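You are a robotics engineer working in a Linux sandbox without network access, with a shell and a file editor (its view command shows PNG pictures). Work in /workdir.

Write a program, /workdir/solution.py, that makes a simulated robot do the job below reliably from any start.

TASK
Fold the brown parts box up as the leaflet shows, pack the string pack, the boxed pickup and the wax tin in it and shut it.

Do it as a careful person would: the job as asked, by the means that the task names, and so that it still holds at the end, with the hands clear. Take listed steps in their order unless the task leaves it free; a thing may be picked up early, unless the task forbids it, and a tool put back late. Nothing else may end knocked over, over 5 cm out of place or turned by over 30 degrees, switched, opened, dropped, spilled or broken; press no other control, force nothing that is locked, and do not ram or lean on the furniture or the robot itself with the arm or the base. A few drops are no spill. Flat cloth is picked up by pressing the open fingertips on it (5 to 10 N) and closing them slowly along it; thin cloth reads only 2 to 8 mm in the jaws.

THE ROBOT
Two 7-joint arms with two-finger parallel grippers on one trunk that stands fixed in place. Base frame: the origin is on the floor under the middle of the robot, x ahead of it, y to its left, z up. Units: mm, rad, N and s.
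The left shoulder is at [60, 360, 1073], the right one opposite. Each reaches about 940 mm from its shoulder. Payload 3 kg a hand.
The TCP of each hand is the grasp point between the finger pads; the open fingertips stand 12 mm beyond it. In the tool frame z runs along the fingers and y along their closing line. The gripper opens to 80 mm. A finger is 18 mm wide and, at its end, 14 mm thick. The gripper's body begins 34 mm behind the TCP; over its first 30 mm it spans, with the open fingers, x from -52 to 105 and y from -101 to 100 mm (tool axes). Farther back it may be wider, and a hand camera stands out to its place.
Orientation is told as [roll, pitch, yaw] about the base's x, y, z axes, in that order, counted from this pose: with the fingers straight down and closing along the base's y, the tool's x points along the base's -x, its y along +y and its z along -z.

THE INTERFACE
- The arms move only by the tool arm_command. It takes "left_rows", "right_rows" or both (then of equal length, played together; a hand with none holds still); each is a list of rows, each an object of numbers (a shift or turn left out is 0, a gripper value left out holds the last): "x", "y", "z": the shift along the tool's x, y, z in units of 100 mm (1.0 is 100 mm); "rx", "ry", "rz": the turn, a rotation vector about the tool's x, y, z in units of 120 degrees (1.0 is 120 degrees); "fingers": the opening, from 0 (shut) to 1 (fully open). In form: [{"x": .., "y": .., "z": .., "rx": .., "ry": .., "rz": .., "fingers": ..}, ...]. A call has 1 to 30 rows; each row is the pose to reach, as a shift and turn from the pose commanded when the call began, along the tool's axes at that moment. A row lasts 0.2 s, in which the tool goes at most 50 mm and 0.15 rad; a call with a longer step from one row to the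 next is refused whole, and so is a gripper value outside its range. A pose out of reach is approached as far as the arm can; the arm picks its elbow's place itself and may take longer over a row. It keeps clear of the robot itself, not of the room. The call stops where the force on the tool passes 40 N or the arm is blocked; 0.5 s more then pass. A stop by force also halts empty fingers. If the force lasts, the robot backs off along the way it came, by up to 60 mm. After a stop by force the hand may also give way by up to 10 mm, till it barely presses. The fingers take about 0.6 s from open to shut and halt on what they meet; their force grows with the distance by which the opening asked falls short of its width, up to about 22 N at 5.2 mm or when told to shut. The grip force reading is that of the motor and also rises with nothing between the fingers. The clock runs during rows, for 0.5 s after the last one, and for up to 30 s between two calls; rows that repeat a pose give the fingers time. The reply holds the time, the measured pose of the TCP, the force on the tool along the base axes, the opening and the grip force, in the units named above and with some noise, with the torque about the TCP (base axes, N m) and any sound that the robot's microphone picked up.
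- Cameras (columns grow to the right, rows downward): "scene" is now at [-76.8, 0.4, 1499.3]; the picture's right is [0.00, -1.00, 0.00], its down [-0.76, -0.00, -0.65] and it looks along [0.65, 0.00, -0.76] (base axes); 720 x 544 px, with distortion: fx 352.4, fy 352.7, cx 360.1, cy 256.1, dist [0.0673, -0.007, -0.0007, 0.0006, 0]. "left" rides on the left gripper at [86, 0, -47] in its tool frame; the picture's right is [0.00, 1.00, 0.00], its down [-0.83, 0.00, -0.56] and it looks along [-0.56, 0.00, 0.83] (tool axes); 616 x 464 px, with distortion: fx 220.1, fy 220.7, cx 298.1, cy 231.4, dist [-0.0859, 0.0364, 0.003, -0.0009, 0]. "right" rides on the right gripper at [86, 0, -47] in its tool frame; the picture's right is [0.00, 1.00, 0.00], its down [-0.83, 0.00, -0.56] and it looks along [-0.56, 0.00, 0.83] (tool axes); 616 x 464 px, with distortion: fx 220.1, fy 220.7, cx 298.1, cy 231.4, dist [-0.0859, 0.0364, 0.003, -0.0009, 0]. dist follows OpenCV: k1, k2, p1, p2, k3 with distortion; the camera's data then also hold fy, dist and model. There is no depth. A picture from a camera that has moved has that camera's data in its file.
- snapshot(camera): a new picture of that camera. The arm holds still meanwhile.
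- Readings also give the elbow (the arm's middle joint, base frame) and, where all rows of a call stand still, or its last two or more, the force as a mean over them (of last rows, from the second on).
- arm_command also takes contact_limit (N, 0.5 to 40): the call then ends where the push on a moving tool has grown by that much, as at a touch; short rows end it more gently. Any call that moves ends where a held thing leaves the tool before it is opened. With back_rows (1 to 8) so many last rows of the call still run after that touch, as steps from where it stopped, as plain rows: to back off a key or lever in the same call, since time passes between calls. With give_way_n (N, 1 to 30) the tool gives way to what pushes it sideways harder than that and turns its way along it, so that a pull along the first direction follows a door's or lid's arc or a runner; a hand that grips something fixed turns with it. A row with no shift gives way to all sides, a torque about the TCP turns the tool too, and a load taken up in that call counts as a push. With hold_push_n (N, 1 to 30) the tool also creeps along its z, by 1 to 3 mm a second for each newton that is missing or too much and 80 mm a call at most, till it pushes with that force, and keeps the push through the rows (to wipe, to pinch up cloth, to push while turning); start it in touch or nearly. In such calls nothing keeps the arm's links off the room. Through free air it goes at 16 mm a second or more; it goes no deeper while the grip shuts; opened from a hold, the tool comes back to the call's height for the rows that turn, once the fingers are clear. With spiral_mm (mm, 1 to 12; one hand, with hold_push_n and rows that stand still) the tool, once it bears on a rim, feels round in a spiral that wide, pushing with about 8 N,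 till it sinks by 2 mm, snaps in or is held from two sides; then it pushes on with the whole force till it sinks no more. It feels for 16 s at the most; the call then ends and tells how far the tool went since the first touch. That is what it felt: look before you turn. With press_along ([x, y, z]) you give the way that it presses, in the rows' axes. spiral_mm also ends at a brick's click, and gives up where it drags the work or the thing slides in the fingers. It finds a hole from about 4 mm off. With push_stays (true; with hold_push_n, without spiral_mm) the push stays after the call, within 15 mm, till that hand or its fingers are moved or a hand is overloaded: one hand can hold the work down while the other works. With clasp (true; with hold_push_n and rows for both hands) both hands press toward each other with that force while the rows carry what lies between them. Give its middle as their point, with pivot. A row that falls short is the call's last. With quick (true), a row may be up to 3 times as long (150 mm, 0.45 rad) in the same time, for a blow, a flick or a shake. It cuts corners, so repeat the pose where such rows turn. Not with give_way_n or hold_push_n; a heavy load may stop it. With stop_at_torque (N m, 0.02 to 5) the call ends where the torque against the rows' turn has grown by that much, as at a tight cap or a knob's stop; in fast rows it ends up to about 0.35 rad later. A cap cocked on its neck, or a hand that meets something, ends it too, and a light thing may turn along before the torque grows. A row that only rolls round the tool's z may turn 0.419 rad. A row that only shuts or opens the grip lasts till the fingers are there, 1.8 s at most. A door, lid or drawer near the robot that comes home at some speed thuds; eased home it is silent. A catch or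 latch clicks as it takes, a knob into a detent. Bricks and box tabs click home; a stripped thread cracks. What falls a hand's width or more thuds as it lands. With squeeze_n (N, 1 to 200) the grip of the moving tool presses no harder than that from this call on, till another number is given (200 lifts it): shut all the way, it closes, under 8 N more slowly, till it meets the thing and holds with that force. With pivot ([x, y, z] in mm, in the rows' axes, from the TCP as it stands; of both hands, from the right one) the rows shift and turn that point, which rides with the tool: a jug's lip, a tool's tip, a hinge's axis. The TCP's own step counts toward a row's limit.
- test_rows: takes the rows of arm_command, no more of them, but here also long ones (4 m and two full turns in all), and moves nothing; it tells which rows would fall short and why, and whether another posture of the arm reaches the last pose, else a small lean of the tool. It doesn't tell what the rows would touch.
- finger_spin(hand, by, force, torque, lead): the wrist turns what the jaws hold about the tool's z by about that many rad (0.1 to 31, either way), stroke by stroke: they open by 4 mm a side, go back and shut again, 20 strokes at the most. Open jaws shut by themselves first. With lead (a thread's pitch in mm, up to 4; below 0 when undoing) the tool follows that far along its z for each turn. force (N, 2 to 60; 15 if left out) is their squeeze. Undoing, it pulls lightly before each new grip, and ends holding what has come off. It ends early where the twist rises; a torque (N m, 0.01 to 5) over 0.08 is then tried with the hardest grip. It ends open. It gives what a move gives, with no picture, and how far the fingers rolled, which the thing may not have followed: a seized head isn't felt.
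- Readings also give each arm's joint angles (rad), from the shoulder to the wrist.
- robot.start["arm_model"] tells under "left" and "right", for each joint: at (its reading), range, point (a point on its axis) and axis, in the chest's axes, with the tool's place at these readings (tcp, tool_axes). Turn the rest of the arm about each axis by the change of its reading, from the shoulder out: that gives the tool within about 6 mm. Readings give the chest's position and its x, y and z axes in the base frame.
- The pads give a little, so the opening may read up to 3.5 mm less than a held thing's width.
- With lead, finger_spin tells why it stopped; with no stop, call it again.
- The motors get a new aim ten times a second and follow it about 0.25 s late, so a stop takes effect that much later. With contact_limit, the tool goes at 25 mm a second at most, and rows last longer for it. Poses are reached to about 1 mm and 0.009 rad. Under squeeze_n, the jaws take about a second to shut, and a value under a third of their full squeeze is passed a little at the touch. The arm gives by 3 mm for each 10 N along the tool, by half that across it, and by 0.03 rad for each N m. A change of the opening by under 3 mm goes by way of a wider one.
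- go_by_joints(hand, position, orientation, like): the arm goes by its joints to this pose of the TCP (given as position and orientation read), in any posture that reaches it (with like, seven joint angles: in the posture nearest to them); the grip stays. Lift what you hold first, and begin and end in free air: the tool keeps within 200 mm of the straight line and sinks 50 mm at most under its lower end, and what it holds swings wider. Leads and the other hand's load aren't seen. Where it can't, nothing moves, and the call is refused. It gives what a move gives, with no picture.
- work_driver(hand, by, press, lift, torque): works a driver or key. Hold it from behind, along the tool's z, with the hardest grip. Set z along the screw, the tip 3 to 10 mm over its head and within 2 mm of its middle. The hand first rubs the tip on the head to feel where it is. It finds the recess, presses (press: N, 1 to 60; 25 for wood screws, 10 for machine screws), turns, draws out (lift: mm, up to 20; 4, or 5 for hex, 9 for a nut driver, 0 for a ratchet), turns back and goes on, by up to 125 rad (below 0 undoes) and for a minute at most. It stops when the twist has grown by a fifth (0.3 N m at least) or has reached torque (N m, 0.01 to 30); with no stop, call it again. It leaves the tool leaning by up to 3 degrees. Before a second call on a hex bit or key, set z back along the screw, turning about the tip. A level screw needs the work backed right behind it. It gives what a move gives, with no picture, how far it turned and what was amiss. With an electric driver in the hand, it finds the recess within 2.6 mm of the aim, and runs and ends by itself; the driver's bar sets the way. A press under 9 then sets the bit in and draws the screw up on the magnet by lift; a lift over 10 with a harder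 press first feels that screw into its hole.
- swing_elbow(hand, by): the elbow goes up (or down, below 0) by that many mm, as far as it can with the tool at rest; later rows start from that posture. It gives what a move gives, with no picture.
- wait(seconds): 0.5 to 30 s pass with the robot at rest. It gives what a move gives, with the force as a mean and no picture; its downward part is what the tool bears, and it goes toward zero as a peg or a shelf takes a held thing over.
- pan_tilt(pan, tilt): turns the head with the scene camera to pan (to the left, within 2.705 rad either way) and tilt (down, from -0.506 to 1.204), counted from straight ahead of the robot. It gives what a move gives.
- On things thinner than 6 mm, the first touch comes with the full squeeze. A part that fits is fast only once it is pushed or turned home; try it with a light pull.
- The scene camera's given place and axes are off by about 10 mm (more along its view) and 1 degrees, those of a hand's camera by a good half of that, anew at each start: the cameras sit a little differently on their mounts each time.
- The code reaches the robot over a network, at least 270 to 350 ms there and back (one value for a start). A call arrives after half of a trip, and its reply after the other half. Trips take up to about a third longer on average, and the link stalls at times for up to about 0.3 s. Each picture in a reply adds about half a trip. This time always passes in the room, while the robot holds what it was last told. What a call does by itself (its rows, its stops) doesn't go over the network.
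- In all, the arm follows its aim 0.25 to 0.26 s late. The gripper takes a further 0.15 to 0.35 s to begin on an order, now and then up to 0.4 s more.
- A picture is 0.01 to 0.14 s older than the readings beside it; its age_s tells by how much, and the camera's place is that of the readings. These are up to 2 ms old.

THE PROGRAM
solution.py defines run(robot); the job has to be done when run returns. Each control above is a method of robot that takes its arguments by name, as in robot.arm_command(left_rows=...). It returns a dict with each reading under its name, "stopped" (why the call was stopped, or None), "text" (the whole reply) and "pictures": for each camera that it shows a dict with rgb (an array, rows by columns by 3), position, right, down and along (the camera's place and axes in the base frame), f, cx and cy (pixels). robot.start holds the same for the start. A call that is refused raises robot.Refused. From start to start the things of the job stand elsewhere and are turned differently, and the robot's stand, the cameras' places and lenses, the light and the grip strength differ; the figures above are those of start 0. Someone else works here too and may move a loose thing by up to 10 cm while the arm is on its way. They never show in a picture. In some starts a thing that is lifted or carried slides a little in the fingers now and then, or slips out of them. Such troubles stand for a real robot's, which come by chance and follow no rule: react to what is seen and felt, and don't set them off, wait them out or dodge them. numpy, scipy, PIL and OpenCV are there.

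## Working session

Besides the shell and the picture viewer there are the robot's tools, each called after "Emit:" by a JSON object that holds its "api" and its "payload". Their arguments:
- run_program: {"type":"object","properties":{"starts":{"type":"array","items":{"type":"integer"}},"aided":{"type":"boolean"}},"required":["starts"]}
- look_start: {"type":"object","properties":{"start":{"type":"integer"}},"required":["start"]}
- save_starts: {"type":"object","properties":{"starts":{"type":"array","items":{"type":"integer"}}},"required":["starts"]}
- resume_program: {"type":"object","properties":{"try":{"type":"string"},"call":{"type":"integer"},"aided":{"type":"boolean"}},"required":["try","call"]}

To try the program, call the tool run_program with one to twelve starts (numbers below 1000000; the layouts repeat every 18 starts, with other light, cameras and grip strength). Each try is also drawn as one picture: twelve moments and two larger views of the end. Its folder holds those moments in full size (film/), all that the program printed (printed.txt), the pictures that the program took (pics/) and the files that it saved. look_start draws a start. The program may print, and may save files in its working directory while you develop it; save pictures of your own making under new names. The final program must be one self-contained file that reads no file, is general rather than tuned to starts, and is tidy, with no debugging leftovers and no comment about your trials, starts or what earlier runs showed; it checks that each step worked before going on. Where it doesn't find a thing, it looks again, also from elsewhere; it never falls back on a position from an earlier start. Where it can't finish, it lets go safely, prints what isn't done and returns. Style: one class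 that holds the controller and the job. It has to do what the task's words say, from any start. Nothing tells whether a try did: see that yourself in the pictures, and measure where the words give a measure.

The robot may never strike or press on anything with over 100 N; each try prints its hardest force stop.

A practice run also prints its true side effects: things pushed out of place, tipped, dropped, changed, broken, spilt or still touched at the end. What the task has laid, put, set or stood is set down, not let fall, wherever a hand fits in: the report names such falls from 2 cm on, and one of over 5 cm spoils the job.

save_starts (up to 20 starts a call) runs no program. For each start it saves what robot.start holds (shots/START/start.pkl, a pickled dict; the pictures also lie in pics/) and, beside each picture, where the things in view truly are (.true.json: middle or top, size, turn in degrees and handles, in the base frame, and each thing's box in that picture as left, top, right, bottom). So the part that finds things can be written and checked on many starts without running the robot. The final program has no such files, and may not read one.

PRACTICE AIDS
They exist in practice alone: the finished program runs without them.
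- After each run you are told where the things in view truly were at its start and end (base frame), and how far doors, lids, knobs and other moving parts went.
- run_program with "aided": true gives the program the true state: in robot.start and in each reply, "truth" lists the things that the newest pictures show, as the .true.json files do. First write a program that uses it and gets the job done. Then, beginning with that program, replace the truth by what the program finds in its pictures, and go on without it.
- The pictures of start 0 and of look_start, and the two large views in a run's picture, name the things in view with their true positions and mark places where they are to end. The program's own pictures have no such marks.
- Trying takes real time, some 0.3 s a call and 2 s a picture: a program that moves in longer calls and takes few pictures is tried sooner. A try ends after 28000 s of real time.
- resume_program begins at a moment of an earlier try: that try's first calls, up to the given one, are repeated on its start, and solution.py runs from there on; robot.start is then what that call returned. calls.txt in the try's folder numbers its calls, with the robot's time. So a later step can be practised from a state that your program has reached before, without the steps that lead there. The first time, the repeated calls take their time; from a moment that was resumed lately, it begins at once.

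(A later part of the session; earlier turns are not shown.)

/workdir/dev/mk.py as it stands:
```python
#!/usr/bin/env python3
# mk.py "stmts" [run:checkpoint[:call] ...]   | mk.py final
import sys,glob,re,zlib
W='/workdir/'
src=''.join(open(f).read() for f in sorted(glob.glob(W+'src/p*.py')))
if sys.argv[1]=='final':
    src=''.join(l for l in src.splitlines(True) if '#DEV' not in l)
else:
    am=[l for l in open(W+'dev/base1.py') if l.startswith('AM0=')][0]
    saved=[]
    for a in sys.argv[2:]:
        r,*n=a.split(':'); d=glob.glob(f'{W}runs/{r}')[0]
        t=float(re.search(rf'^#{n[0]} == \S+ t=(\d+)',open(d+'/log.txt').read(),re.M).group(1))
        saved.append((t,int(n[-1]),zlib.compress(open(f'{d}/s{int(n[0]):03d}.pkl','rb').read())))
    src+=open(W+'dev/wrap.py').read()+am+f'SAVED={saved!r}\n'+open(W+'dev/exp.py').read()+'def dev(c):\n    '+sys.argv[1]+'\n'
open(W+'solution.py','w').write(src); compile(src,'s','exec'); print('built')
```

```bash
cd /workdir && cat src/p5_shut.py
```

```text
    # ---------------------------------------------------------------- shutting

    def on_cover(self, angles, radius):
        """A point on the outer face of the lid or flap, for the angles of back wall, lid and perhaps flap."""
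        point, total = vec(0, 71.8, 1.5), 0
        for angle, length in zip(angles, (*(48.9, 132.8)[:len(angles) - 1], radius)):
            total += angle
            point = point + length * vec(0, cos(total), sin(total))
        return point + vec(0, sin(total), -cos(total)) * CARD / 2

    def on_lid(self, lid, back=90, slid=(0, 0)):
        """The waypoint at which one finger leads the lid while the other comes to lie behind the back wall."""
        total = back + lid
        if lid < 30:
            radius = np.interp(total, (30, 45, 73, 96, 132), (142, 120, 110, 92, 69))
            opening = np.interp(total, (73, 96), (0, 76))
        else:
            radius, opening = np.interp(total, (96, 132), (57, 69)) - 0.9 * slid[1], 76
        lean = np.interp(total, (132, 154, 166, 182), (52, 31, 24, 5)) + min(1.1 * slid[1], 13)
        leading = opening / 2 + FINGER_THICK * np.clip((180 - total - lean) / 20, 0, 1)
        point = self.on_cover((back, lid), radius) + vec(0, cos(lean), -sin(lean)) * leading
        return point + slid[0] * ACROSS, vec(0, 4, lean), opening

    def inspect_cover(self):
        """Measures the back wall, the lid and the flap, and tells whether the box is shut."""
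        self.hover('left', (-60, 50), (0, 0, 0), 320, grip=80)
        view, grid = self.picture('left'), self.grid(self.frame()[0], 400)
        evidence = self.evidence('box', view, grid)
        guesses = [{'back wall': back, 'lid': lid, 'flap': 50 if back + lid < 170 else 90}
                   for back, lid in product(range(30, 91, 6), range(0, 91, 6))]
        scores = [(evidence * self.cover('box', view, {**self.state, **guess}, grid)).sum() for guess in guesses]
        self.look('left', guesses[np.argmax(scores)])
        return self.state['back wall'] + self.state['lid'] > 176

    def swing_lid_over(self):
        """Brings the lid from behind the box to above it, while the other hand keeps the box from sliding.

        Returns how far the leading finger has slid on the lid.
        """
        back, lid = self.state['back wall'], self.state['lid']
        point, attitude, opening = self.on_lid(lid, back - 7)
        self.hover('left', point + 35 * ALONG, attitude, 240, grip=opening, elbow=0)
        self.move('left', point + vec(0, 35, 35))
        self.move_exactly('left', point, contact_limit=5, step=5)
        self.park('right', 90)
        self.reach('right', vec(0, -94 if back + lid < 125 else -150, 41), (90, 0, -35))
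        self.shift('right', 10 * ALONG, step=5)
        self.log('under', 'left', 'right')  #DEV
        stages = (0, 45), (3, 70), (5, 80), (8, 88), (25, 90), (42, 90), (50, 90), (57, 90), (64, 90)
        path = [(max(bend, lid), at) for bend, at in stages if at >= min(back, 90)]
        self.move('left', point, *[self.on_lid(*at) for at in path if sum(at) < 135], grip=opening, step=12)
        self.log('swung', 'left', 'right')  #DEV
        self.move('right', vec(0, -140, 50), (vec(0, -135, 95), (90, 0, -3)))
        self.move('left', *[self.on_lid(*at) for at in path if sum(at) >= 135], step=8)
        self.state.update({'back wall': 89, 'lid': 62})
        slid = np.zeros(3)
        for _ in range(2):
            self.look('right')
            slid += self.aimed_tip('left') - self.on_lid(64, slid=slid)[0]
            self.log(f'slid {slid}')  #DEV
            if np.linalg.norm(slid) > 18:
                raise RuntimeError('the box slides away under the lid')
            self.move('left', self.on_lid(64, slid=slid), step=2)
        return slid

    def tuck_flap(self, slid):
        """Bends the flap in by its tip, no farther than needed, and leads it down behind the front wall."""
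        def against_tip(flap, gap=0):
            attitude = vec(90, 0, -np.interp(flap, (50, 98), (3, 8)))
            tip = self.on_cover((90, 64, flap), 40.5)
            return tip + 9 * tool_axes(attitude)[:, 2] - corner(attitude, ALONG) - gap * ALONG, attitude

        def on_face(lid):
            attitude = vec(90, 0, -np.interp(lid, (70, 75), (14, 24)))
            face = self.on_cover((90, lid, np.interp(lid, (70, 75), (103, 106))), 26)
            return face - corner(attitude, ALONG), attitude

        flap = np.clip(self.state['flap'], 25, 50)
        self.move_exactly('right', *against_tip(flap, 25))
        self.log('ready', 'left', 'right')  #DEV
        self.move('right', *map(against_tip, np.linspace(flap, 100, 8)), step=8)
        self.log('tucked', 'left', 'right')  #DEV
        self.move('left', self.on_lid(70, slid=slid), step=1.5, rest=3)
        self.log('past', 'left', 'right')  #DEV
        self.move('right', on_face(70), step=3)
        self.log('on face', 'left', 'right')  #DEV
        self.move_both([self.on_lid(lid, slid=slid) for lid in range(71, 76)], map(on_face, range(71, 76)))
        self.log('both', 'left', 'right')  #DEV
        self.move('left', self.on_lid(78, slid=slid), step=2, contact_limit=12)
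        jammed = self.force('left')[2] > 12
        self.log('entered', 'left', 'right')  #DEV
        self.shift('right', -8 * ALONG, step=2)
        self.log('eased', 'left', 'right')  #DEV
        self.shift('right', vec(0, -70, 10))
        self.log('left it', 'left', 'right')  #DEV
        if jammed:
            raise RuntimeError('the flap does not go in')

    def shut(self):
        if self.inspect_cover():
            return
        slid = self.swing_lid_over()
        self.tuck_flap(slid)
        path = [self.on_lid(lid, slid=slid * (1, (92 - lid) / 12, 1)) for lid in (80, 84, 88, 92)]
        if self.move('left', *path[:2], step=3, contact_limit=12):
            raise RuntimeError('the flap stands on the front wall')
        self.move('left', *path[2:], step=4, rest=20)
        self.log('pressed', 'left')  #DEV
        self.park('right')
        self.shift('left', vec(0, 4, 8), step=3)
        if not self.inspect_cover():
            raise RuntimeError('the lid does not stay shut')
```

```bash
cd /workdir; dev/mk.py "go(c)"
```

```text
built
```

Emit:
{"api": "run_program", "payload": {"starts": [3007,3010,3011,3012,3013,3014,3015,3016,3017,3019,3020,3022], "aided": true}}

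```text
start 3007: the program ran to its end; ended at 1407 s after 657 calls; force stops 0; side effects: none; picture: runs/079_start3007/film.png
truly, at the start (base frame, mm): brown parts box middle [636.0, 81.0, 741.0], turned 18.0 degrees; string pack middle [791.0, 226.0, 748.0], turned 87.0 degrees; brown parts box inside top [635.0, 83.0, 743.0], turned 18.0 degrees; boxed pickup middle [859.0, 36.0, 750.0], turned 156.0 degrees; wax tin middle [734.0, -168.0, 749.0], turned -171.0 degrees; brown parts box inner wall middle [681.0, -63.0, 741.0], turned to 0.0 degrees (shut 90.0, open 0.0); brown parts box lid flap middle [553.0, 342.0, 741.0], turned to 0.0 degrees (shut 90.0, open 0.0); brown parts box left lid wing middle [487.0, 234.0, 741.0], turned to 0.0 degrees (shut 90.0, open 0.0); brown parts box wall top middle [673.0, -37.0, 741.0], turned to -0.0 degrees (shut 90.0, open 0.0); brown parts box lid middle [579.0, 260.0, 741.0], turned to -0.0 degrees (shut 90.0, open 0.0); brown parts box left front ear middle [564.0, -44.0, 741.0], turned to -0.0 degrees (shut 90.0, open 0.0); brown parts box front wall middle [665.0, -11.0, 741.0], turned to -0.0 degrees (shut 90.0, open 0.0); brown parts box left back ear middle [506.0, 140.0, 741.0], turned to 0.0 degrees (shut 90.0, open 0.0); brown parts box back wall middle [606.0, 173.0, 741.0], turned to -0.0 degrees (shut 90.0, open 0.0); brown parts box right lid wing middle [669.0, 291.0, 741.0], turned to 0.0 degrees (shut 90.0, open 0.0); brown parts box right front ear middle [766.0, 20.0, 741.0], turned to -0.0 degrees (shut 90.0, open 0.0)
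truly, at the end (base frame, mm): brown parts box inside top [615.0, 26.0, 743.0], turned 7.0 degrees; brown parts box back wall middle [607.0, 96.0, 766.0], turned to 87.6 degrees (shut 90.0, open 0.0); brown parts box wall top middle [624.0, -44.0, 791.0], turned to 89.4 degrees (shut 90.0, open 0.0); brown parts box front wall middle [624.0, -47.0, 766.0], turned to 89.4 degrees (shut 90.0, open 0.0); brown parts box left lid wing middle [539.0, 19.0, 769.0], turned to 92.4 degrees (shut 90.0, open 0.0); brown parts box lid middle [615.0, 31.0, 787.0], turned to 95.1 degrees (shut 90.0, open 0.0); brown parts box inner wall middle [623.0, -40.0, 766.0], turned to 89.7 degrees (shut 90.0, open 0.0); brown parts box left side middle [534.0, 14.0, 766.0], turned to 89.7 degrees (shut 90.0, open 0.0)
truly, parts that move: brown parts box inner wall turns from 90 (shut) to 0 (open) degrees: 0 at the start, 0 to 122.9 on the way, 89.7 at the end; brown parts box lid flap turns from 90 (shut) to 0 (open) degrees: 0 at the start, 0 to 106.7 on the way, 84.6 at the end; brown parts box left lid wing turns from 90 (shut) to 0 (open) degrees: 0 at the start, 0 to 167.9 on the way, 92.4 at the end; brown parts box wall top turns from 90 (shut) to 0 (open) degrees: -0 at the start, -0.2 to 91.1 on the way, 89.4 at the end; brown parts box lid turns from 90 (shut) to 0 (open) degrees: -0 at the start, -0.9 to 95.1 on the way, 95.1 at the end; brown parts box left front ear turns from 90 (shut) to 0 (open) degrees: -0 at the start, -12.2 to 144.5 on the way, 89.6 at the end; brown parts box front wall turns from 90 (shut) to 0 (open) degrees: -0 at the start, -0.2 to 90.8 on the way, 89.4 at the end; brown parts box left back ear turns from 90 (shut) to 0 (open) degrees: 0 at the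 start, -12.2 to 167 on the way, 89.4 at the end

start 3010: the program ran to its end; ended at 1294 s after 632 calls; force stops 0; side effects: none; picture: runs/079_start3010/film.png
truly, at the start (base frame, mm): brown parts box middle [473.0, -51.0, 741.0], turned -14.0 degrees; string pack middle [712.0, 135.0, 748.0], turned 108.0 degrees; brown parts box inside top [473.0, -50.0, 743.0], turned -14.0 degrees; boxed pickup middle [727.0, -18.0, 750.0], turned -118.0 degrees; wax tin middle [648.0, -260.0, 749.0], turned -150.0 degrees; brown parts box lid middle [518.0, 130.0, 741.0], turned to -0.0 degrees (shut 90.0, open 0.0); brown parts box inner wall middle [436.0, -199.0, 741.0], turned to 0.0 degrees (shut 90.0, open 0.0); brown parts box lid flap middle [539.0, 214.0, 741.0], turned to 0.0 degrees (shut 90.0, open 0.0); brown parts box left lid wing middle [426.0, 156.0, 741.0], turned to 0.0 degrees (shut 90.0, open 0.0); brown parts box wall top middle [443.0, -172.0, 741.0], turned to -0.0 degrees (shut 90.0, open 0.0); brown parts box right front ear middle [552.0, -172.0, 741.0], turned to -0.0 degrees (shut 90.0, open 0.0); brown parts box back wall middle [496.0, 42.0, 741.0], turned to -0.0 degrees (shut 90.0, open 0.0); brown parts box front wall middle [449.0, -145.0, 741.0], turned to -0.0 degrees (shut 90.0, open 0.0); brown parts box right lid wing middle [612.0, 110.0, 741.0], turned to 0.0 degrees (shut 90.0, open 0.0); brown parts box left back ear middle [393.0, 67.0, 741.0], turned to 0.0 degrees (shut 90.0, open 0.0); brown parts box right back ear middle [599.0, 16.0, 741.0], turned to 0.0 degrees (shut 90.0, open 0.0)
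truly, at the end (base frame, mm): brown parts box inside top [520.0, 20.0, 743.0], turned 7.0 degrees; brown parts box back wall middle [510.0, 90.0, 766.0], turned to 87.5 degrees (shut 90.0, open 0.0); pin block middle [768.0, 465.0, 749.0], turned -90.0 degrees; brown parts box wall top middle [529.0, -50.0, 791.0], turned to 89.7 degrees (shut 90.0, open 0.0); brown parts box front wall middle [529.0, -53.0, 766.0], turned to 89.4 degrees (shut 90.0, open 0.0); brown parts box inner wall middle [528.0, -46.0, 766.0], turned to 89.5 degrees (shut 90.0, open 0.0); brown parts box lid middle [519.0, 25.0, 788.0], turned to 94.2 degrees (shut 90.0, open 0.0); brown parts box left lid wing middle [443.0, 13.0, 770.0], turned to 90.8 degrees (shut 90.0, open 0.0); brown parts box left side middle [439.0, 8.0, 766.0], turned to 89.5 degrees (shut 90.0, open 0.0); brown parts box right side middle [601.0, 29.0, 766.0], turned to 89.5 degrees (shut 90.0, open 0.0)
truly, parts that move: brown parts box lid turns from 90 (shut) to 0 (open) degrees: -0 at the start, -0.7 to 94.2 on the way, 94.2 at the end; brown parts box inner wall turns from 90 (shut) to 0 (open) degrees: 0 at the start, 0 to 124.8 on the way, 89.5 at the end; brown parts box lid flap turns from 90 (shut) to 0 (open) degrees: 0 at the start, 0 to 103 on the way, 85.5 at the end; brown parts box left lid wing turns from 90 (shut) to 0 (open) degrees: 0 at the start, 0 to 165.7 on the way, 90.8 at the end; brown parts box wall top turns from 90 (shut) to 0 (open) degrees: -0 at the start, -0.2 to 91.4 on the way, 89.7 at the end; brown parts box right front ear turns from 90 (shut) to 0 (open) degrees: -0 at the start, -9.8 to 143 on the way, 89.6 at the end; brown parts box back wall turns from 90 (shut) to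 0 (open) degrees: -0 at the start, -0.9 to 90.6 on the way, 87.5 at the end; brown parts box front wall turns from 90 (shut) to 0 (open) degrees: -0 at the start, -0.2 to 92.8 on the way, 89.4 at the end

start 3011: the program ran to its end; ended at 1349 s after 673 calls; force stops 0; side effects: none; picture: runs/079_start3011/film.png
truly, at the start (base frame, mm): brown parts box middle [510.0, 81.0, 741.0], turned 21.0 degrees; string pack middle [689.0, 239.0, 748.0], turned 123.0 degrees; brown parts box inside top [509.0, 83.0, 743.0], turned 21.0 degrees; boxed pickup middle [717.0, 80.0, 750.0], turned -74.0 degrees; wax tin middle [605.0, -152.0, 749.0], turned -4.0 degrees; brown parts box inner wall middle [563.0, -61.0, 741.0], turned to 0.0 degrees (shut 90.0, open 0.0); brown parts box wall top middle [554.0, -35.0, 741.0], turned to -0.0 degrees (shut 90.0, open 0.0); brown parts box right lid wing middle [532.0, 293.0, 741.0], turned to 0.0 degrees (shut 90.0, open 0.0); brown parts box left front ear middle [445.0, -48.0, 741.0], turned to -0.0 degrees (shut 90.0, open 0.0); brown parts box right back ear middle [575.0, 208.0, 741.0], turned to 0.0 degrees (shut 90.0, open 0.0); brown parts box front wall middle [544.0, -9.0, 741.0], turned to -0.0 degrees (shut 90.0, open 0.0); brown parts box lid middle [444.0, 256.0, 741.0], turned to 0.0 degrees (shut 90.0, open 0.0); brown parts box lid flap middle [413.0, 337.0, 741.0], turned to 0.0 degrees (shut 90.0, open 0.0); brown parts box back wall middle [476.0, 171.0, 741.0], turned to -0.0 degrees (shut 90.0, open 0.0); brown parts box right front ear middle [643.0, 27.0, 741.0], turned to -0.0 degrees (shut 90.0, open 0.0); brown parts box right side middle [609.0, 118.0, 741.0], turned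 to -0.0 degrees (shut 90.0, open 0.0)
truly, at the end (base frame, mm): brown parts box inside top [489.0, 13.0, 743.0], turned 8.0 degrees; brown parts box back wall middle [479.0, 83.0, 766.0], turned to 87.6 degrees (shut 90.0, open 0.0); brown parts box wall top middle [499.0, -57.0, 791.0], turned to 89.4 degrees (shut 90.0, open 0.0); brown parts box front wall middle [500.0, -60.0, 766.0], turned to 89.4 degrees (shut 90.0, open 0.0); pin block middle [768.0, 515.0, 749.0], turned -90.0 degrees; brown parts box inner wall middle [499.0, -53.0, 766.0], turned to 89.8 degrees (shut 90.0, open 0.0); brown parts box lid middle [488.0, 18.0, 788.0], turned to 94.8 degrees (shut 90.0, open 0.0); brown parts box left lid wing middle [413.0, 5.0, 769.0], turned to 90.7 degrees (shut 90.0, open 0.0); brown parts box right side middle [570.0, 23.0, 766.0], turned to 89.6 degrees (shut 90.0, open 0.0); brown parts box left side middle [409.0, 0.0, 766.0], turned to 89.6 degrees (shut 90.0, open 0.0)
truly, parts that move: brown parts box inner wall turns from 90 (shut) to 0 (open) degrees: 0 at the start, 0 to 123 on the way, 89.8 at the end; brown parts box wall top turns from 90 (shut) to 0 (open) degrees: -0 at the start, -0.2 to 91.4 on the way, 89.4 at the end; brown parts box right lid wing turns from 90 (shut) to 0 (open) degrees: 0 at the start, 0 to 165.7 on the way, 90.8 at the end; brown parts box left front ear turns from 90 (shut) to 0 (open) degrees: -0 at the start, -11.6 to 146.3 on the way, 89.6 at the end; brown parts box right back ear turns from 90 (shut) to 0 (open) degrees: 0 at the start, -11.7 to 166.2 on the way, 89.5 at the end; brown parts box front wall turns from 90 (shut) to 0 (open) degrees: -0 at the start, -0.2 to 92.3 on the way, 89.4 at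 the end; brown parts box lid turns from 90 (shut) to 0 (open) degrees: 0 at the start, -0.8 to 94.8 on the way, 94.8 at the end; brown parts box lid flap turns from 90 (shut) to 0 (open) degrees: 0 at the start, 0 to 98.6 on the way, 84.9 at the end
shut: the flap does not go in

start 3012: the program ran to its end; ended at 1317 s after 648 calls; force stops 0; side effects: none; picture: runs/079_start3012/film.png
truly, at the start (base frame, mm): brown parts box middle [476.0, -234.0, 741.0], turned 1.0 degrees; string pack middle [661.0, 96.0, 748.0], turned -91.0 degrees; brown parts box inside top [476.0, -232.0, 743.0], turned 1.0 degrees; boxed pickup middle [728.0, -88.0, 750.0], turned -92.0 degrees; wax tin middle [722.0, -277.0, 749.0], turned 73.0 degrees; brown parts box lid flap middle [471.0, 40.0, 741.0], turned to 0.0 degrees (shut 90.0, open 0.0); brown parts box left lid wing middle [377.0, -45.0, 741.0], turned to 0.0 degrees (shut 90.0, open 0.0); brown parts box lid middle [473.0, -46.0, 741.0], turned to -0.0 degrees (shut 90.0, open 0.0); brown parts box inner wall middle [478.0, -385.0, 741.0], turned to -0.0 degrees (shut 90.0, open 0.0); brown parts box wall top middle [478.0, -358.0, 741.0], turned to -0.0 degrees (shut 90.0, open 0.0); brown parts box front wall middle [477.0, -330.0, 741.0], turned to -0.0 degrees (shut 90.0, open 0.0); brown parts box right front ear middle [583.0, -329.0, 741.0], turned to -0.0 degrees (shut 90.0, open 0.0); brown parts box right lid wing middle [568.0, -42.0, 741.0], turned to 0.0 degrees (shut 90.0, open 0.0); brown parts box left back ear middle [368.0, -140.0, 741.0], turned to 0.0 degrees (shut 90.0, open 0.0); brown parts box left front ear middle [371.0, -333.0, 741.0], turned to -0.0 degrees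 (shut 90.0, open 0.0); brown parts box back wall middle [474.0, -137.0, 741.0], turned to -0.0 degrees (shut 90.0, open 0.0)
truly, at the end (base frame, mm): brown parts box inside top [472.0, 21.0, 743.0], turned 7.0 degrees; pin block middle [718.0, 415.0, 749.0], turned -90.0 degrees; brown parts box back wall middle [463.0, 91.0, 766.0], turned to 87.6 degrees (shut 90.0, open 0.0); brown parts box wall top middle [480.0, -49.0, 791.0], turned to 89.6 degrees (shut 90.0, open 0.0); brown parts box front wall middle [480.0, -52.0, 766.0], turned to 89.4 degrees (shut 90.0, open 0.0); brown parts box inner wall middle [479.0, -45.0, 766.0], turned to 89.6 degrees (shut 90.0, open 0.0); brown parts box lid middle [471.0, 26.0, 787.0], turned to 95.0 degrees (shut 90.0, open 0.0); brown parts box right side middle [553.0, 28.0, 766.0], turned to 89.7 degrees (shut 90.0, open 0.0); brown parts box left lid wing middle [395.0, 15.0, 769.0], turned to 90.8 degrees (shut 90.0, open 0.0); brown parts box left side middle [391.0, 9.0, 766.0], turned to 89.7 degrees (shut 90.0, open 0.0)
truly, parts that move: brown parts box lid flap turns from 90 (shut) to 0 (open) degrees: 0 at the start, 0 to 100.5 on the way, 84.7 at the end; brown parts box left lid wing turns from 90 (shut) to 0 (open) degrees: 0 at the start, 0 to 165.4 on the way, 90.8 at the end; brown parts box lid turns from 90 (shut) to 0 (open) degrees: -0 at the start, -0.7 to 95 on the way, 95 at the end; brown parts box inner wall turns from 90 (shut) to 0 (open) degrees: -0 at the start, -0 to 123.8 on the way, 89.6 at the end; brown parts box wall top turns from 90 (shut) to 0 (open) degrees: -0 at the start, -0.2 to 91.2 on the way, 89.6 at the end; brown parts box front wall turns from 90 (shut) to 0 (open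) degrees: -0 at the start, -0.2 to 91.7 on the way, 89.4 at the end; brown parts box right front ear turns from 90 (shut) to 0 (open) degrees: -0 at the start, -10.9 to 142.3 on the way, 89.6 at the end; brown parts box right lid wing turns from 90 (shut) to 0 (open) degrees: 0 at the start, 0 to 166.8 on the way, 91.5 at the end

start 3013: the program ran to its end; ended at 1388 s after 656 calls; force stops 0; side effects: none; picture: runs/079_start3013/film.png
truly, at the start (base frame, mm): brown parts box middle [432.0, 135.0, 741.0], turned 16.0 degrees; string pack middle [568.0, -157.0, 748.0], turned -13.0 degrees; brown parts box inside top [432.0, 136.0, 743.0], turned 16.0 degrees; boxed pickup middle [619.0, 281.0, 750.0], turned 109.0 degrees; wax tin middle [601.0, -40.0, 749.0], turned -105.0 degrees; brown parts box right back ear middle [508.0, 256.0, 741.0], turned to 0.0 degrees (shut 90.0, open 0.0); brown parts box right lid wing middle [472.0, 344.0, 741.0], turned to 0.0 degrees (shut 90.0, open 0.0); brown parts box back wall middle [406.0, 227.0, 741.0], turned to -0.0 degrees (shut 90.0, open 0.0); brown parts box right side middle [534.0, 164.0, 741.0], turned to -0.0 degrees (shut 90.0, open 0.0); brown parts box lid middle [381.0, 315.0, 741.0], turned to 0.0 degrees (shut 90.0, open 0.0); brown parts box lid flap middle [357.0, 398.0, 741.0], turned to 0.0 degrees (shut 90.0, open 0.0); brown parts box left lid wing middle [288.0, 291.0, 741.0], turned to 0.0 degrees (shut 90.0, open 0.0); brown parts box left back ear middle [304.0, 197.0, 741.0], turned to 0.0 degrees (shut 90.0, open 0.0); brown parts box right front ear middle [561.0, 70.0, 741.0], turned to -0.0 degrees (shut 90.0, open 0.0); brown parts box front wall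 middle [459.0, 42.0, 741.0], turned to -0.0 degrees (shut 90.0, open 0.0); brown parts box left side middle [330.0, 105.0, 741.0], turned to -0.0 degrees (shut 90.0, open 0.0)
truly, at the end (base frame, mm): brown parts box inside top [443.0, 25.0, 743.0], turned 2.0 degrees; brown parts box back wall middle [440.0, 96.0, 766.0], turned to 87.6 degrees (shut 90.0, open 0.0); pin block middle [718.0, 565.0, 749.0], turned -90.0 degrees; brown parts box wall top middle [445.0, -46.0, 791.0], turned to 89.7 degrees (shut 90.0, open 0.0); brown parts box front wall middle [445.0, -49.0, 766.0], turned to 89.4 degrees (shut 90.0, open 0.0); brown parts box inner wall middle [445.0, -42.0, 766.0], turned to 89.4 degrees (shut 90.0, open 0.0); brown parts box lid middle [443.0, 30.0, 788.0], turned to 94.5 degrees (shut 90.0, open 0.0); brown parts box right side middle [525.0, 26.0, 766.0], turned to 89.6 degrees (shut 90.0, open 0.0); brown parts box left lid wing middle [366.0, 25.0, 769.0], turned to 91.2 degrees (shut 90.0, open 0.0); brown parts box left side middle [361.0, 20.0, 766.0], turned to 89.6 degrees (shut 90.0, open 0.0)
truly, parts that move: brown parts box right back ear turns from 90 (shut) to 0 (open) degrees: 0 at the start, -8.7 to 166.4 on the way, 89.5 at the end; brown parts box right lid wing turns from 90 (shut) to 0 (open) degrees: 0 at the start, 0 to 165.3 on the way, 90.9 at the end; brown parts box back wall turns from 90 (shut) to 0 (open) degrees: -0 at the start, -0.8 to 90.5 on the way, 87.6 at the end; brown parts box right side turns from 90 (shut) to 0 (open) degrees: -0 at the start, -0 to 138.9 on the way, 89.6 at the end; brown parts box lid turns from 90 (shut) to 0 (open) degrees: 0 at the start, -0.5 to 94.5 on the way, 94.5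 at the end; brown parts box lid flap turns from 90 (shut) to 0 (open) degrees: 0 at the start, 0 to 106.1 on the way, 85.2 at the end; brown parts box left lid wing turns from 90 (shut) to 0 (open) degrees: 0 at the start, 0 to 166.2 on the way, 91.2 at the end; brown parts box left back ear turns from 90 (shut) to 0 (open) degrees: 0 at the start, -12.2 to 166.7 on the way, 89.5 at the end

start 3014: the program ran to its end; ended at 1292 s after 625 calls; force stops 0; side effects: none; picture: runs/079_start3014/film.png
truly, at the start (base frame, mm): brown parts box middle [594.0, -37.0, 741.0], turned 31.0 degrees; string pack middle [744.0, 373.0, 748.0], turned -164.0 degrees; brown parts box inside top [593.0, -36.0, 743.0], turned 31.0 degrees; boxed pickup middle [761.0, 181.0, 750.0], turned -155.0 degrees; wax tin middle [788.0, 8.0, 749.0], turned 168.0 degrees; brown parts box left side middle [503.0, -91.0, 741.0], turned to -0.0 degrees (shut 90.0, open 0.0); brown parts box left front ear middle [553.0, -175.0, 741.0], turned to -0.0 degrees (shut 90.0, open 0.0); brown parts box left back ear middle [454.0, -9.0, 741.0], turned to 0.0 degrees (shut 90.0, open 0.0); brown parts box front wall middle [644.0, -120.0, 741.0], turned to -0.0 degrees (shut 90.0, open 0.0); brown parts box wall top middle [658.0, -144.0, 741.0], turned to -0.0 degrees (shut 90.0, open 0.0); brown parts box back wall middle [545.0, 46.0, 741.0], turned to -0.0 degrees (shut 90.0, open 0.0); brown parts box inner wall middle [672.0, -167.0, 741.0], turned to -0.0 degrees (shut 90.0, open 0.0); brown parts box left lid wing middle [415.0, 78.0, 741.0], turned to 0.0 degrees (shut 90.0, open 0.0); brown parts box right side middle [686.0, 17.0, 741.0], turned to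 -0.0 degrees (shut 90.0, open 0.0); brown parts box right front ear middle [735.0, -67.0, 741.0], turned to -0.0 degrees (shut 90.0, open 0.0); brown parts box lid middle [499.0, 124.0, 741.0], turned to -0.0 degrees (shut 90.0, open 0.0)
truly, at the end (base frame, mm): brown parts box back wall middle [553.0, 98.0, 766.0], turned to 88.7 degrees (shut 90.0, open 0.0); brown parts box wall top middle [568.0, -42.0, 791.0], turned to 89.7 degrees (shut 90.0, open 0.0); brown parts box lid middle [560.0, 32.0, 789.0], turned to 92.9 degrees (shut 90.0, open 0.0); brown parts box front wall middle [568.0, -45.0, 766.0], turned to 89.4 degrees (shut 90.0, open 0.0); brown parts box left lid wing middle [484.0, 22.0, 770.0], turned to 91.3 degrees (shut 90.0, open 0.0); brown parts box inner wall middle [567.0, -38.0, 766.0], turned to 89.5 degrees (shut 90.0, open 0.0); brown parts box left side middle [479.0, 18.0, 766.0], turned to 89.4 degrees (shut 90.0, open 0.0)
truly, parts that move: brown parts box left side turns from 90 (shut) to 0 (open) degrees: -0 at the start, -0.1 to 138.5 on the way, 89.4 at the end; brown parts box left front ear turns from 90 (shut) to 0 (open) degrees: -0 at the start, -7.9 to 145.3 on the way, 89.6 at the end; brown parts box left back ear turns from 90 (shut) to 0 (open) degrees: 0 at the start, -7.9 to 166.7 on the way, 89.5 at the end; brown parts box front wall turns from 90 (shut) to 0 (open) degrees: -0 at the start, -0.2 to 93.1 on the way, 89.4 at the end; brown parts box wall top turns from 90 (shut) to 0 (open) degrees: -0 at the start, -0.2 to 91.4 on the way, 89.7 at the end; brown parts box back wall turns from 90 (shut) to 0 (open) degrees: -0 at the start, -1.1 to 90.5 on the way, 88.7 at the end; brown parts box inner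 wall turns from 90 (shut) to 0 (open) degrees: -0 at the start, -0 to 125.5 on the way, 89.5 at the end; brown parts box left lid wing turns from 90 (shut) to 0 (open) degrees: 0 at the start, 0 to 166.3 on the way, 91.3 at the end

start 3015: the program ran to its end; ended at 1392 s after 664 calls; force stops 0; side effects: none; picture: runs/079_start3015/film.png
truly, at the start (base frame, mm): brown parts box middle [648.0, -4.0, 741.0], turned -6.0 degrees; string pack middle [860.0, 61.0, 748.0], turned -9.0 degrees; brown parts box inside top [648.0, -3.0, 743.0], turned -6.0 degrees; boxed pickup middle [864.0, -64.0, 750.0], turned -66.0 degrees; wax tin middle [747.0, -253.0, 749.0], turned -30.0 degrees; brown parts box left lid wing middle [574.0, 195.0, 741.0], turned to 0.0 degrees (shut 90.0, open 0.0); brown parts box left back ear middle [553.0, 103.0, 741.0], turned to 0.0 degrees (shut 90.0, open 0.0); brown parts box lid middle [669.0, 182.0, 741.0], turned to -0.0 degrees (shut 90.0, open 0.0); brown parts box lid flap middle [679.0, 268.0, 741.0], turned to 0.0 degrees (shut 90.0, open 0.0); brown parts box inner wall middle [631.0, -155.0, 741.0], turned to 0.0 degrees (shut 90.0, open 0.0); brown parts box left side middle [542.0, 8.0, 741.0], turned to -0.0 degrees (shut 90.0, open 0.0); brown parts box back wall middle [659.0, 91.0, 741.0], turned to -0.0 degrees (shut 90.0, open 0.0); brown parts box wall top middle [634.0, -128.0, 741.0], turned to -0.0 degrees (shut 90.0, open 0.0); brown parts box left front ear middle [532.0, -89.0, 741.0], turned to -0.0 degrees (shut 90.0, open 0.0); brown parts box front wall middle [637.0, -100.0, 741.0], turned to -0.0 degrees (shut 90.0, open 0.0); brown parts box right front ear middle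 [742.0, -113.0, 741.0], turned to -0.0 degrees (shut 90.0, open 0.0)
truly, at the end (base frame, mm): brown parts box inside top [598.0, 27.0, 743.0], turned 6.0 degrees; brown parts box back wall middle [590.0, 98.0, 766.0], turned to 87.6 degrees (shut 90.0, open 0.0); brown parts box wall top middle [605.0, -43.0, 791.0], turned to 89.6 degrees (shut 90.0, open 0.0); brown parts box left lid wing middle [521.0, 22.0, 770.0], turned to 90.6 degrees (shut 90.0, open 0.0); brown parts box lid middle [597.0, 32.0, 788.0], turned to 94.4 degrees (shut 90.0, open 0.0); brown parts box front wall middle [605.0, -46.0, 766.0], turned to 89.4 degrees (shut 90.0, open 0.0); brown parts box left side middle [516.0, 17.0, 766.0], turned to 89.6 degrees (shut 90.0, open 0.0); brown parts box inner wall middle [604.0, -39.0, 766.0], turned to 89.5 degrees (shut 90.0, open 0.0)
truly, parts that move: brown parts box left lid wing turns from 90 (shut) to 0 (open) degrees: 0 at the start, 0 to 164.6 on the way, 90.6 at the end; brown parts box left back ear turns from 90 (shut) to 0 (open) degrees: 0 at the start, -7 to 167.6 on the way, 89.5 at the end; brown parts box lid turns from 90 (shut) to 0 (open) degrees: -0 at the start, -0.6 to 94.4 on the way, 94.4 at the end; brown parts box lid flap turns from 90 (shut) to 0 (open) degrees: 0 at the start, 0 to 105.5 on the way, 85.3 at the end; brown parts box inner wall turns from 90 (shut) to 0 (open) degrees: 0 at the start, 0 to 124.9 on the way, 89.5 at the end; brown parts box left side turns from 90 (shut) to 0 (open) degrees: -0 at the start, -0 to 138.1 on the way, 89.6 at the end; brown parts box back wall turns from 90 (shut) to 0 (open) degrees: -0 at the start, -1.5 to 90.5 on the way, 87.6 at the end; brown parts box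 wall top turns from 90 (shut) to 0 (open) degrees: -0 at the start, -0.2 to 91.1 on the way, 89.6 at the end

start 3016: the program ran to its end; ended at 1330 s after 644 calls; force stops 0; side effects: none; picture: runs/079_start3016/film.png
truly, at the start (base frame, mm): brown parts box middle [611.0, -101.0, 741.0], turned -13.0 degrees; string pack middle [829.0, 139.0, 748.0], turned 106.0 degrees; brown parts box inside top [612.0, -99.0, 743.0], turned -13.0 degrees; boxed pickup middle [834.0, 6.0, 750.0], turned 26.0 degrees; wax tin middle [800.0, -181.0, 749.0], turned 155.0 degrees; brown parts box inner wall middle [578.0, -249.0, 741.0], turned to 0.0 degrees (shut 90.0, open 0.0); brown parts box wall top middle [584.0, -222.0, 741.0], turned to -0.0 degrees (shut 90.0, open 0.0); brown parts box front wall middle [590.0, -195.0, 741.0], turned to -0.0 degrees (shut 90.0, open 0.0); brown parts box left front ear middle [487.0, -173.0, 741.0], turned to -0.0 degrees (shut 90.0, open 0.0); brown parts box right front ear middle [694.0, -219.0, 741.0], turned to -0.0 degrees (shut 90.0, open 0.0); brown parts box lid flap middle [671.0, 166.0, 741.0], turned to 0.0 degrees (shut 90.0, open 0.0); brown parts box left side middle [508.0, -78.0, 741.0], turned to -0.0 degrees (shut 90.0, open 0.0); brown parts box lid middle [652.0, 82.0, 741.0], turned to 0.0 degrees (shut 90.0, open 0.0); brown parts box left lid wing middle [560.0, 106.0, 741.0], turned to 0.0 degrees (shut 90.0, open 0.0); brown parts box right lid wing middle [746.0, 64.0, 741.0], turned to 0.0 degrees (shut 90.0, open 0.0); brown parts box right side middle [715.0, -124.0, 741.0], turned to -0.0 degrees (shut 90.0, open 0.0)
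truly, at the end (base frame, mm): brown parts box inside top [608.0, 28.0, 743.0], turned 3.0 degrees; brown parts box back wall middle [604.0, 99.0, 766.0], turned to 87.6 degrees (shut 90.0, open 0.0); brown parts box left lid wing middle [532.0, 27.0, 769.0], turned to 92.6 degrees (shut 90.0, open 0.0); brown parts box wall top middle [612.0, -42.0, 791.0], turned to 89.8 degrees (shut 90.0, open 0.0); brown parts box left side middle [527.0, 22.0, 766.0], turned to 89.6 degrees (shut 90.0, open 0.0); brown parts box lid middle [608.0, 33.0, 788.0], turned to 94.6 degrees (shut 90.0, open 0.0); brown parts box front wall middle [612.0, -46.0, 766.0], turned to 89.4 degrees (shut 90.0, open 0.0); brown parts box inner wall middle [611.0, -38.0, 766.0], turned to 89.4 degrees (shut 90.0, open 0.0)
truly, parts that move: brown parts box inner wall turns from 90 (shut) to 0 (open) degrees: 0 at the start, 0 to 124.8 on the way, 89.4 at the end; brown parts box wall top turns from 90 (shut) to 0 (open) degrees: -0 at the start, -0.2 to 91.3 on the way, 89.8 at the end; brown parts box front wall turns from 90 (shut) to 0 (open) degrees: -0 at the start, -0.2 to 92.9 on the way, 89.4 at the end; brown parts box left front ear turns from 90 (shut) to 0 (open) degrees: -0 at the start, -10.6 to 143.3 on the way, 89.6 at the end; brown parts box right front ear turns from 90 (shut) to 0 (open) degrees: -0 at the start, -7.6 to 142.7 on the way, 89.6 at the end; brown parts box lid flap turns from 90 (shut) to 0 (open) degrees: 0 at the start, 0 to 104.2 on the way, 85.1 at the end; brown parts box left side turns from 90 (shut) to 0 (open) degrees: -0 at the start, -0 to 139.8 on the way, 89.6 at the end; brown parts box lid turns from 90 (shut) to 0 (open) degrees: 0 at the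 start, -0.6 to 94.6 on the way, 94.6 at the end

start 3017: the program ran to its end; ended at 1328 s after 642 calls; force stops 0; side effects: none; picture: runs/079_start3017/film.png
truly, at the start (base frame, mm): brown parts box middle [457.0, -107.0, 741.0], turned -11.0 degrees; string pack middle [637.0, 174.0, 748.0], turned 104.0 degrees; brown parts box inside top [458.0, -106.0, 743.0], turned -11.0 degrees; boxed pickup middle [709.0, -37.0, 750.0], turned 154.0 degrees; wax tin middle [678.0, -210.0, 749.0], turned -90.0 degrees; brown parts box right front ear middle [542.0, -224.0, 741.0], turned to -0.0 degrees (shut 90.0, open 0.0); brown parts box wall top middle [433.0, -229.0, 741.0], turned to -0.0 degrees (shut 90.0, open 0.0); brown parts box inner wall middle [428.0, -256.0, 741.0], turned to -0.0 degrees (shut 90.0, open 0.0); brown parts box front wall middle [439.0, -202.0, 741.0], turned to -0.0 degrees (shut 90.0, open 0.0); brown parts box lid flap middle [511.0, 161.0, 741.0], turned to 0.0 degrees (shut 90.0, open 0.0); brown parts box right side middle [562.0, -128.0, 741.0], turned to -0.0 degrees (shut 90.0, open 0.0); brown parts box right lid wing middle [588.0, 61.0, 741.0], turned to 0.0 degrees (shut 90.0, open 0.0); brown parts box lid middle [494.0, 76.0, 741.0], turned to -0.0 degrees (shut 90.0, open 0.0); brown parts box left front ear middle [334.0, -182.0, 741.0], turned to -0.0 degrees (shut 90.0, open 0.0); brown parts box left lid wing middle [401.0, 98.0, 741.0], turned to 0.0 degrees (shut 90.0, open 0.0); brown parts box left side middle [353.0, -86.0, 741.0], turned to -0.0 degrees (shut 90.0, open 0.0)
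truly, at the end (base frame, mm): brown parts box middle [464.0, 16.0, 741.0], turned 11.0 degrees; brown parts box inside top [464.0, 17.0, 743.0], turned 11.0 degrees; pin block middle [718.0, 515.0, 749.0], turned -90.0 degrees; brown parts box back wall middle [450.0, 87.0, 766.0], turned to 87.7 degrees (shut 90.0, open 0.0); brown parts box wall top middle [478.0, -52.0, 791.0], turned to 89.9 degrees (shut 90.0, open 0.0); brown parts box front wall middle [478.0, -55.0, 766.0], turned to 89.4 degrees (shut 90.0, open 0.0); brown parts box inner wall middle [477.0, -48.0, 766.0], turned to 89.3 degrees (shut 90.0, open 0.0); brown parts box lid middle [463.0, 22.0, 788.0], turned to 94.3 degrees (shut 90.0, open 0.0); brown parts box right side middle [545.0, 31.0, 766.0], turned to 89.6 degrees (shut 90.0, open 0.0); brown parts box left lid wing middle [388.0, 5.0, 770.0], turned to 90.1 degrees (shut 90.0, open 0.0); brown parts box left side middle [384.0, 0.0, 766.0], turned to 89.6 degrees (shut 90.0, open 0.0)
truly, parts that move: brown parts box right front ear turns from 90 (shut) to 0 (open) degrees: -0 at the start, -6.4 to 143.5 on the way, 89.6 at the end; brown parts box wall top turns from 90 (shut) to 0 (open) degrees: -0 at the start, -0.2 to 91.4 on the way, 89.9 at the end; brown parts box inner wall turns from 90 (shut) to 0 (open) degrees: -0 at the start, -0 to 123 on the way, 89.3 at the end; brown parts box front wall turns from 90 (shut) to 0 (open) degrees: -0 at the start, -0.2 to 92.8 on the way, 89.4 at the end; brown parts box lid flap turns from 90 (shut) to 0 (open) degrees: 0 at the start, 0 to 106.6 on the way, 85.4 at the end; brown parts box right side turns from 90 (shut) to 0 (open) degrees: -0 at the start, -0 to 137.8 on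 the way, 89.6 at the end; brown parts box right lid wing turns from 90 (shut) to 0 (open) degrees: 0 at the start, 0 to 162.9 on the way, 89.8 at the end; brown parts box lid turns from 90 (shut) to 0 (open) degrees: -0 at the start, -0.6 to 94.3 on the way, 94.3 at the end

start 3019: the program ran to its end; ended at 1378 s after 679 calls; force stops 0; side effects: none; picture: runs/079_start3019/film.png
truly, at the start (base frame, mm): brown parts box middle [543.0, 172.0, 741.0], turned 26.0 degrees; string pack middle [714.0, 337.0, 748.0], turned -127.0 degrees; brown parts box inside top [542.0, 174.0, 743.0], turned 26.0 degrees; boxed pickup middle [763.0, 147.0, 750.0], turned 163.0 degrees; wax tin middle [766.0, -9.0, 749.0], turned 51.0 degrees; brown parts box inner wall middle [609.0, 36.0, 741.0], turned to -0.0 degrees (shut 90.0, open 0.0); brown parts box lid middle [461.0, 341.0, 741.0], turned to -0.0 degrees (shut 90.0, open 0.0); brown parts box wall top middle [597.0, 61.0, 741.0], turned to -0.0 degrees (shut 90.0, open 0.0); brown parts box back wall middle [501.0, 259.0, 741.0], turned to -0.0 degrees (shut 90.0, open 0.0); brown parts box left lid wing middle [374.0, 302.0, 741.0], turned to 0.0 degrees (shut 90.0, open 0.0); brown parts box right lid wing middle [546.0, 385.0, 741.0], turned to 0.0 degrees (shut 90.0, open 0.0); brown parts box lid flap middle [423.0, 418.0, 741.0], turned to 0.0 degrees (shut 90.0, open 0.0); brown parts box left back ear middle [406.0, 212.0, 741.0], turned to 0.0 degrees (shut 90.0, open 0.0); brown parts box front wall middle [585.0, 86.0, 741.0], turned to -0.0 degrees (shut 90.0, open 0.0); brown parts box left front ear middle [490.0, 38.0, 741.0], turned to -0.0 degrees (shut 90.0, open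 0.0); brown parts box right back ear middle [596.0, 305.0, 741.0], turned to 0.0 degrees (shut 90.0, open 0.0)
truly, at the end (base frame, mm): brown parts box inside top [561.0, 29.0, 743.0], turned 12.0 degrees; brown parts box back wall middle [546.0, 98.0, 766.0], turned to 87.6 degrees (shut 90.0, open 0.0); brown parts box wall top middle [576.0, -40.0, 791.0], turned to 90.0 degrees (shut 90.0, open 0.0); brown parts box lid middle [560.0, 34.0, 787.0], turned to 95.0 degrees (shut 90.0, open 0.0); brown parts box front wall middle [576.0, -43.0, 766.0], turned to 89.4 degrees (shut 90.0, open 0.0); brown parts box inner wall middle [575.0, -36.0, 766.0], turned to 89.2 degrees (shut 90.0, open 0.0); brown parts box left lid wing middle [485.0, 16.0, 769.0], turned to 91.4 degrees (shut 90.0, open 0.0); brown parts box left side middle [481.0, 10.0, 766.0], turned to 89.7 degrees (shut 90.0, open 0.0); brown parts box right side middle [641.0, 45.0, 766.0], turned to 89.7 degrees (shut 90.0, open 0.0)
truly, parts that move: brown parts box inner wall turns from 90 (shut) to 0 (open) degrees: -0 at the start, -0 to 124.1 on the way, 89.2 at the end; brown parts box lid turns from 90 (shut) to 0 (open) degrees: -0 at the start, -0.6 to 95 on the way, 95 at the end; brown parts box wall top turns from 90 (shut) to 0 (open) degrees: -0 at the start, -0.2 to 91.5 on the way, 90 at the end; brown parts box back wall turns from 90 (shut) to 0 (open) degrees: -0 at the start, -1.5 to 90.6 on the way, 87.6 at the end; brown parts box left lid wing turns from 90 (shut) to 0 (open) degrees: 0 at the start, 0 to 165.9 on the way, 91.4 at the end; brown parts box right lid wing turns from 90 (shut) to 0 (open) degrees: 0 at the start, 0 to 165.8 on the way, 91.2 at the end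; brown parts box lid flap turns from 90 (shut) to 0 (open) degrees: 0 at the start, 0 to 101.7 on the way, 84.6 at the end; brown parts box left back ear turns from 90 (shut) to 0 (open) degrees: 0 at the start, -10.1 to 164 on the way, 89.4 at the end
pack boxed pickup: the boxed pickup slipped out of the fingers

start 3020: the program ran to its end; ended at 1244 s after 625 calls; force stops 0; side effects: none; picture: runs/079_start3020/film.png
truly, at the start (base frame, mm): brown parts box middle [563.0, -55.0, 741.0], turned 22.0 degrees; string pack middle [769.0, 193.0, 748.0], turned -88.0 degrees; brown parts box inside top [562.0, -54.0, 743.0], turned 22.0 degrees; boxed pickup middle [716.0, 343.0, 750.0], turned 22.0 degrees; wax tin middle [756.0, 34.0, 749.0], turned 110.0 degrees; brown parts box front wall middle [598.0, -145.0, 741.0], turned to -0.0 degrees (shut 90.0, open 0.0); brown parts box left side middle [464.0, -94.0, 741.0], turned to -0.0 degrees (shut 90.0, open 0.0); brown parts box wall top middle [608.0, -171.0, 741.0], turned to -0.0 degrees (shut 90.0, open 0.0); brown parts box left front ear middle [500.0, -185.0, 741.0], turned to -0.0 degrees (shut 90.0, open 0.0); brown parts box inner wall middle [618.0, -196.0, 741.0], turned to 0.0 degrees (shut 90.0, open 0.0); brown parts box back wall middle [527.0, 34.0, 741.0], turned to -0.0 degrees (shut 90.0, open 0.0); brown parts box right side middle [661.0, -16.0, 741.0], turned to -0.0 degrees (shut 90.0, open 0.0); brown parts box right front ear middle [697.0, -107.0, 741.0], turned to -0.0 degrees (shut 90.0, open 0.0); brown parts box left back ear middle [429.0, -5.0, 741.0], turned to 0.0 degrees (shut 90.0, open 0.0); brown parts box lid flap middle [462.0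, 200.0, 741.0], turned to 0.0 degrees (shut 90.0, open 0.0); brown parts box right back ear middle [626.0, 73.0, 741.0], turned to 0.0 degrees (shut 90.0, open 0.0)
truly, at the end (base frame, mm): brown parts box middle [556.0, 33.0, 741.0], turned 12.0 degrees; brown parts box inside top [556.0, 35.0, 743.0], turned 12.0 degrees; brown parts box back wall middle [541.0, 104.0, 766.0], turned to 87.6 degrees (shut 90.0, open 0.0); brown parts box lid middle [555.0, 40.0, 788.0], turned to 94.8 degrees (shut 90.0, open 0.0); brown parts box wall top middle [570.0, -34.0, 791.0], turned to 89.7 degrees (shut 90.0, open 0.0); brown parts box left lid wing middle [480.0, 22.0, 769.0], turned to 90.5 degrees (shut 90.0, open 0.0); brown parts box front wall middle [571.0, -37.0, 766.0], turned to 89.4 degrees (shut 90.0, open 0.0); brown parts box left side middle [476.0, 16.0, 766.0], turned to 89.6 degrees (shut 90.0, open 0.0); brown parts box inner wall middle [569.0, -30.0, 766.0], turned to 89.5 degrees (shut 90.0, open 0.0); brown parts box right side middle [636.0, 50.0, 766.0], turned to 89.6 degrees (shut 90.0, open 0.0)
truly, parts that move: brown parts box front wall turns from 90 (shut) to 0 (open) degrees: -0 at the start, -0.2 to 91.4 on the way, 89.4 at the end; brown parts box left side turns from 90 (shut) to 0 (open) degrees: -0 at the start, -0 to 139.4 on the way, 89.6 at the end; brown parts box wall top turns from 90 (shut) to 0 (open) degrees: -0 at the start, -0.2 to 91.3 on the way, 89.7 at the end; brown parts box left front ear turns from 90 (shut) to 0 (open) degrees: -0 at the start, -9.7 to 144.1 on the way, 89.6 at the end; brown parts box inner wall turns from 90 (shut) to 0 (open) degrees: 0 at the start, 0 to 123.6 on the way, 89.5 at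 the end; brown parts box back wall turns from 90 (shut) to 0 (open) degrees: -0 at the start, -0.9 to 90.5 on the way, 87.6 at the end; brown parts box right side turns from 90 (shut) to 0 (open) degrees: -0 at the start, -0 to 139.6 on the way, 89.6 at the end; brown parts box right front ear turns from 90 (shut) to 0 (open) degrees: -0 at the start, -10 to 142.2 on the way, 89.6 at the end

start 3022: the program ran to its end; ended at 1289 s after 644 calls; force stops 0; side effects: none; picture: runs/079_start3022/film.png
truly, at the start (base frame, mm): brown parts box middle [569.0, 88.0, 741.0], turned 12.0 degrees; string pack middle [779.0, 165.0, 748.0], turned 140.0 degrees; brown parts box inside top [568.0, 90.0, 743.0], turned 12.0 degrees; boxed pickup middle [754.0, -140.0, 750.0], turned -78.0 degrees; wax tin middle [842.0, -53.0, 749.0], turned 150.0 degrees; brown parts box lid middle [531.0, 271.0, 741.0], turned to 0.0 degrees (shut 90.0, open 0.0); brown parts box left lid wing middle [436.0, 255.0, 741.0], turned to 0.0 degrees (shut 90.0, open 0.0); brown parts box back wall middle [549.0, 182.0, 741.0], turned to -0.0 degrees (shut 90.0, open 0.0); brown parts box left back ear middle [445.0, 160.0, 741.0], turned to 0.0 degrees (shut 90.0, open 0.0); brown parts box lid flap middle [513.0, 356.0, 741.0], turned to 0.0 degrees (shut 90.0, open 0.0); brown parts box right lid wing middle [623.0, 294.0, 741.0], turned to 0.0 degrees (shut 90.0, open 0.0); brown parts box left side middle [465.0, 66.0, 741.0], turned to 0.0 degrees (shut 90.0, open 0.0); brown parts box right back ear middle [653.0, 203.0, 741.0], turned to 0.0 degrees (shut 90.0, open 0.0); brown parts box inner wall middle [600.0, -60.0, 741.0], turned to 0.0 degrees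 (shut 90.0, open 0.0); brown parts box right side middle [673.0, 110.0, 741.0], turned to -0.0 degrees (shut 90.0, open 0.0); brown parts box wall top middle [594.0, -34.0, 741.0], turned to -0.0 degrees (shut 90.0, open 0.0)
truly, at the end (base frame, mm): brown parts box inside top [630.0, 20.0, 743.0], turned 10.0 degrees; brown parts box back wall middle [618.0, 90.0, 766.0], turned to 87.9 degrees (shut 90.0, open 0.0); brown parts box wall top middle [642.0, -49.0, 791.0], turned to 90.1 degrees (shut 90.0, open 0.0); brown parts box front wall middle [642.0, -53.0, 766.0], turned to 89.4 degrees (shut 90.0, open 0.0); brown parts box left lid wing middle [553.0, 9.0, 769.0], turned to 89.5 degrees (shut 90.0, open 0.0); brown parts box inner wall middle [641.0, -46.0, 766.0], turned to 89.1 degrees (shut 90.0, open 0.0); brown parts box lid middle [629.0, 25.0, 788.0], turned to 94.6 degrees (shut 90.0, open 0.0); brown parts box left side middle [550.0, 4.0, 766.0], turned to 89.6 degrees (shut 90.0, open 0.0)
truly, parts that move: brown parts box lid turns from 90 (shut) to 0 (open) degrees: 0 at the start, -0.5 to 94.6 on the way, 94.6 at the end; brown parts box left lid wing turns from 90 (shut) to 0 (open) degrees: 0 at the start, 0 to 163.3 on the way, 89.5 at the end; brown parts box back wall turns from 90 (shut) to 0 (open) degrees: -0 at the start, -0.7 to 90.5 on the way, 87.9 at the end; brown parts box left back ear turns from 90 (shut) to 0 (open) degrees: 0 at the start, -7.4 to 169.8 on the way, 89.4 at the end; brown parts box lid flap turns from 90 (shut) to 0 (open) degrees: 0 at the start, 0 to 105 on the way, 85.2 at the end; brown parts box right lid wing turns from 90 (shut) to 0 (open) degrees: 0 at the start, 0 to 166 on the way, 90.8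 at the end; brown parts box left side turns from 90 (shut) to 0 (open) degrees: 0 at the start, 0 to 138.3 on the way, 89.6 at the end; brown parts box right back ear turns from 90 (shut) to 0 (open) degrees: 0 at the start, -9.2 to 166.1 on the way, 89.4 at the end
```

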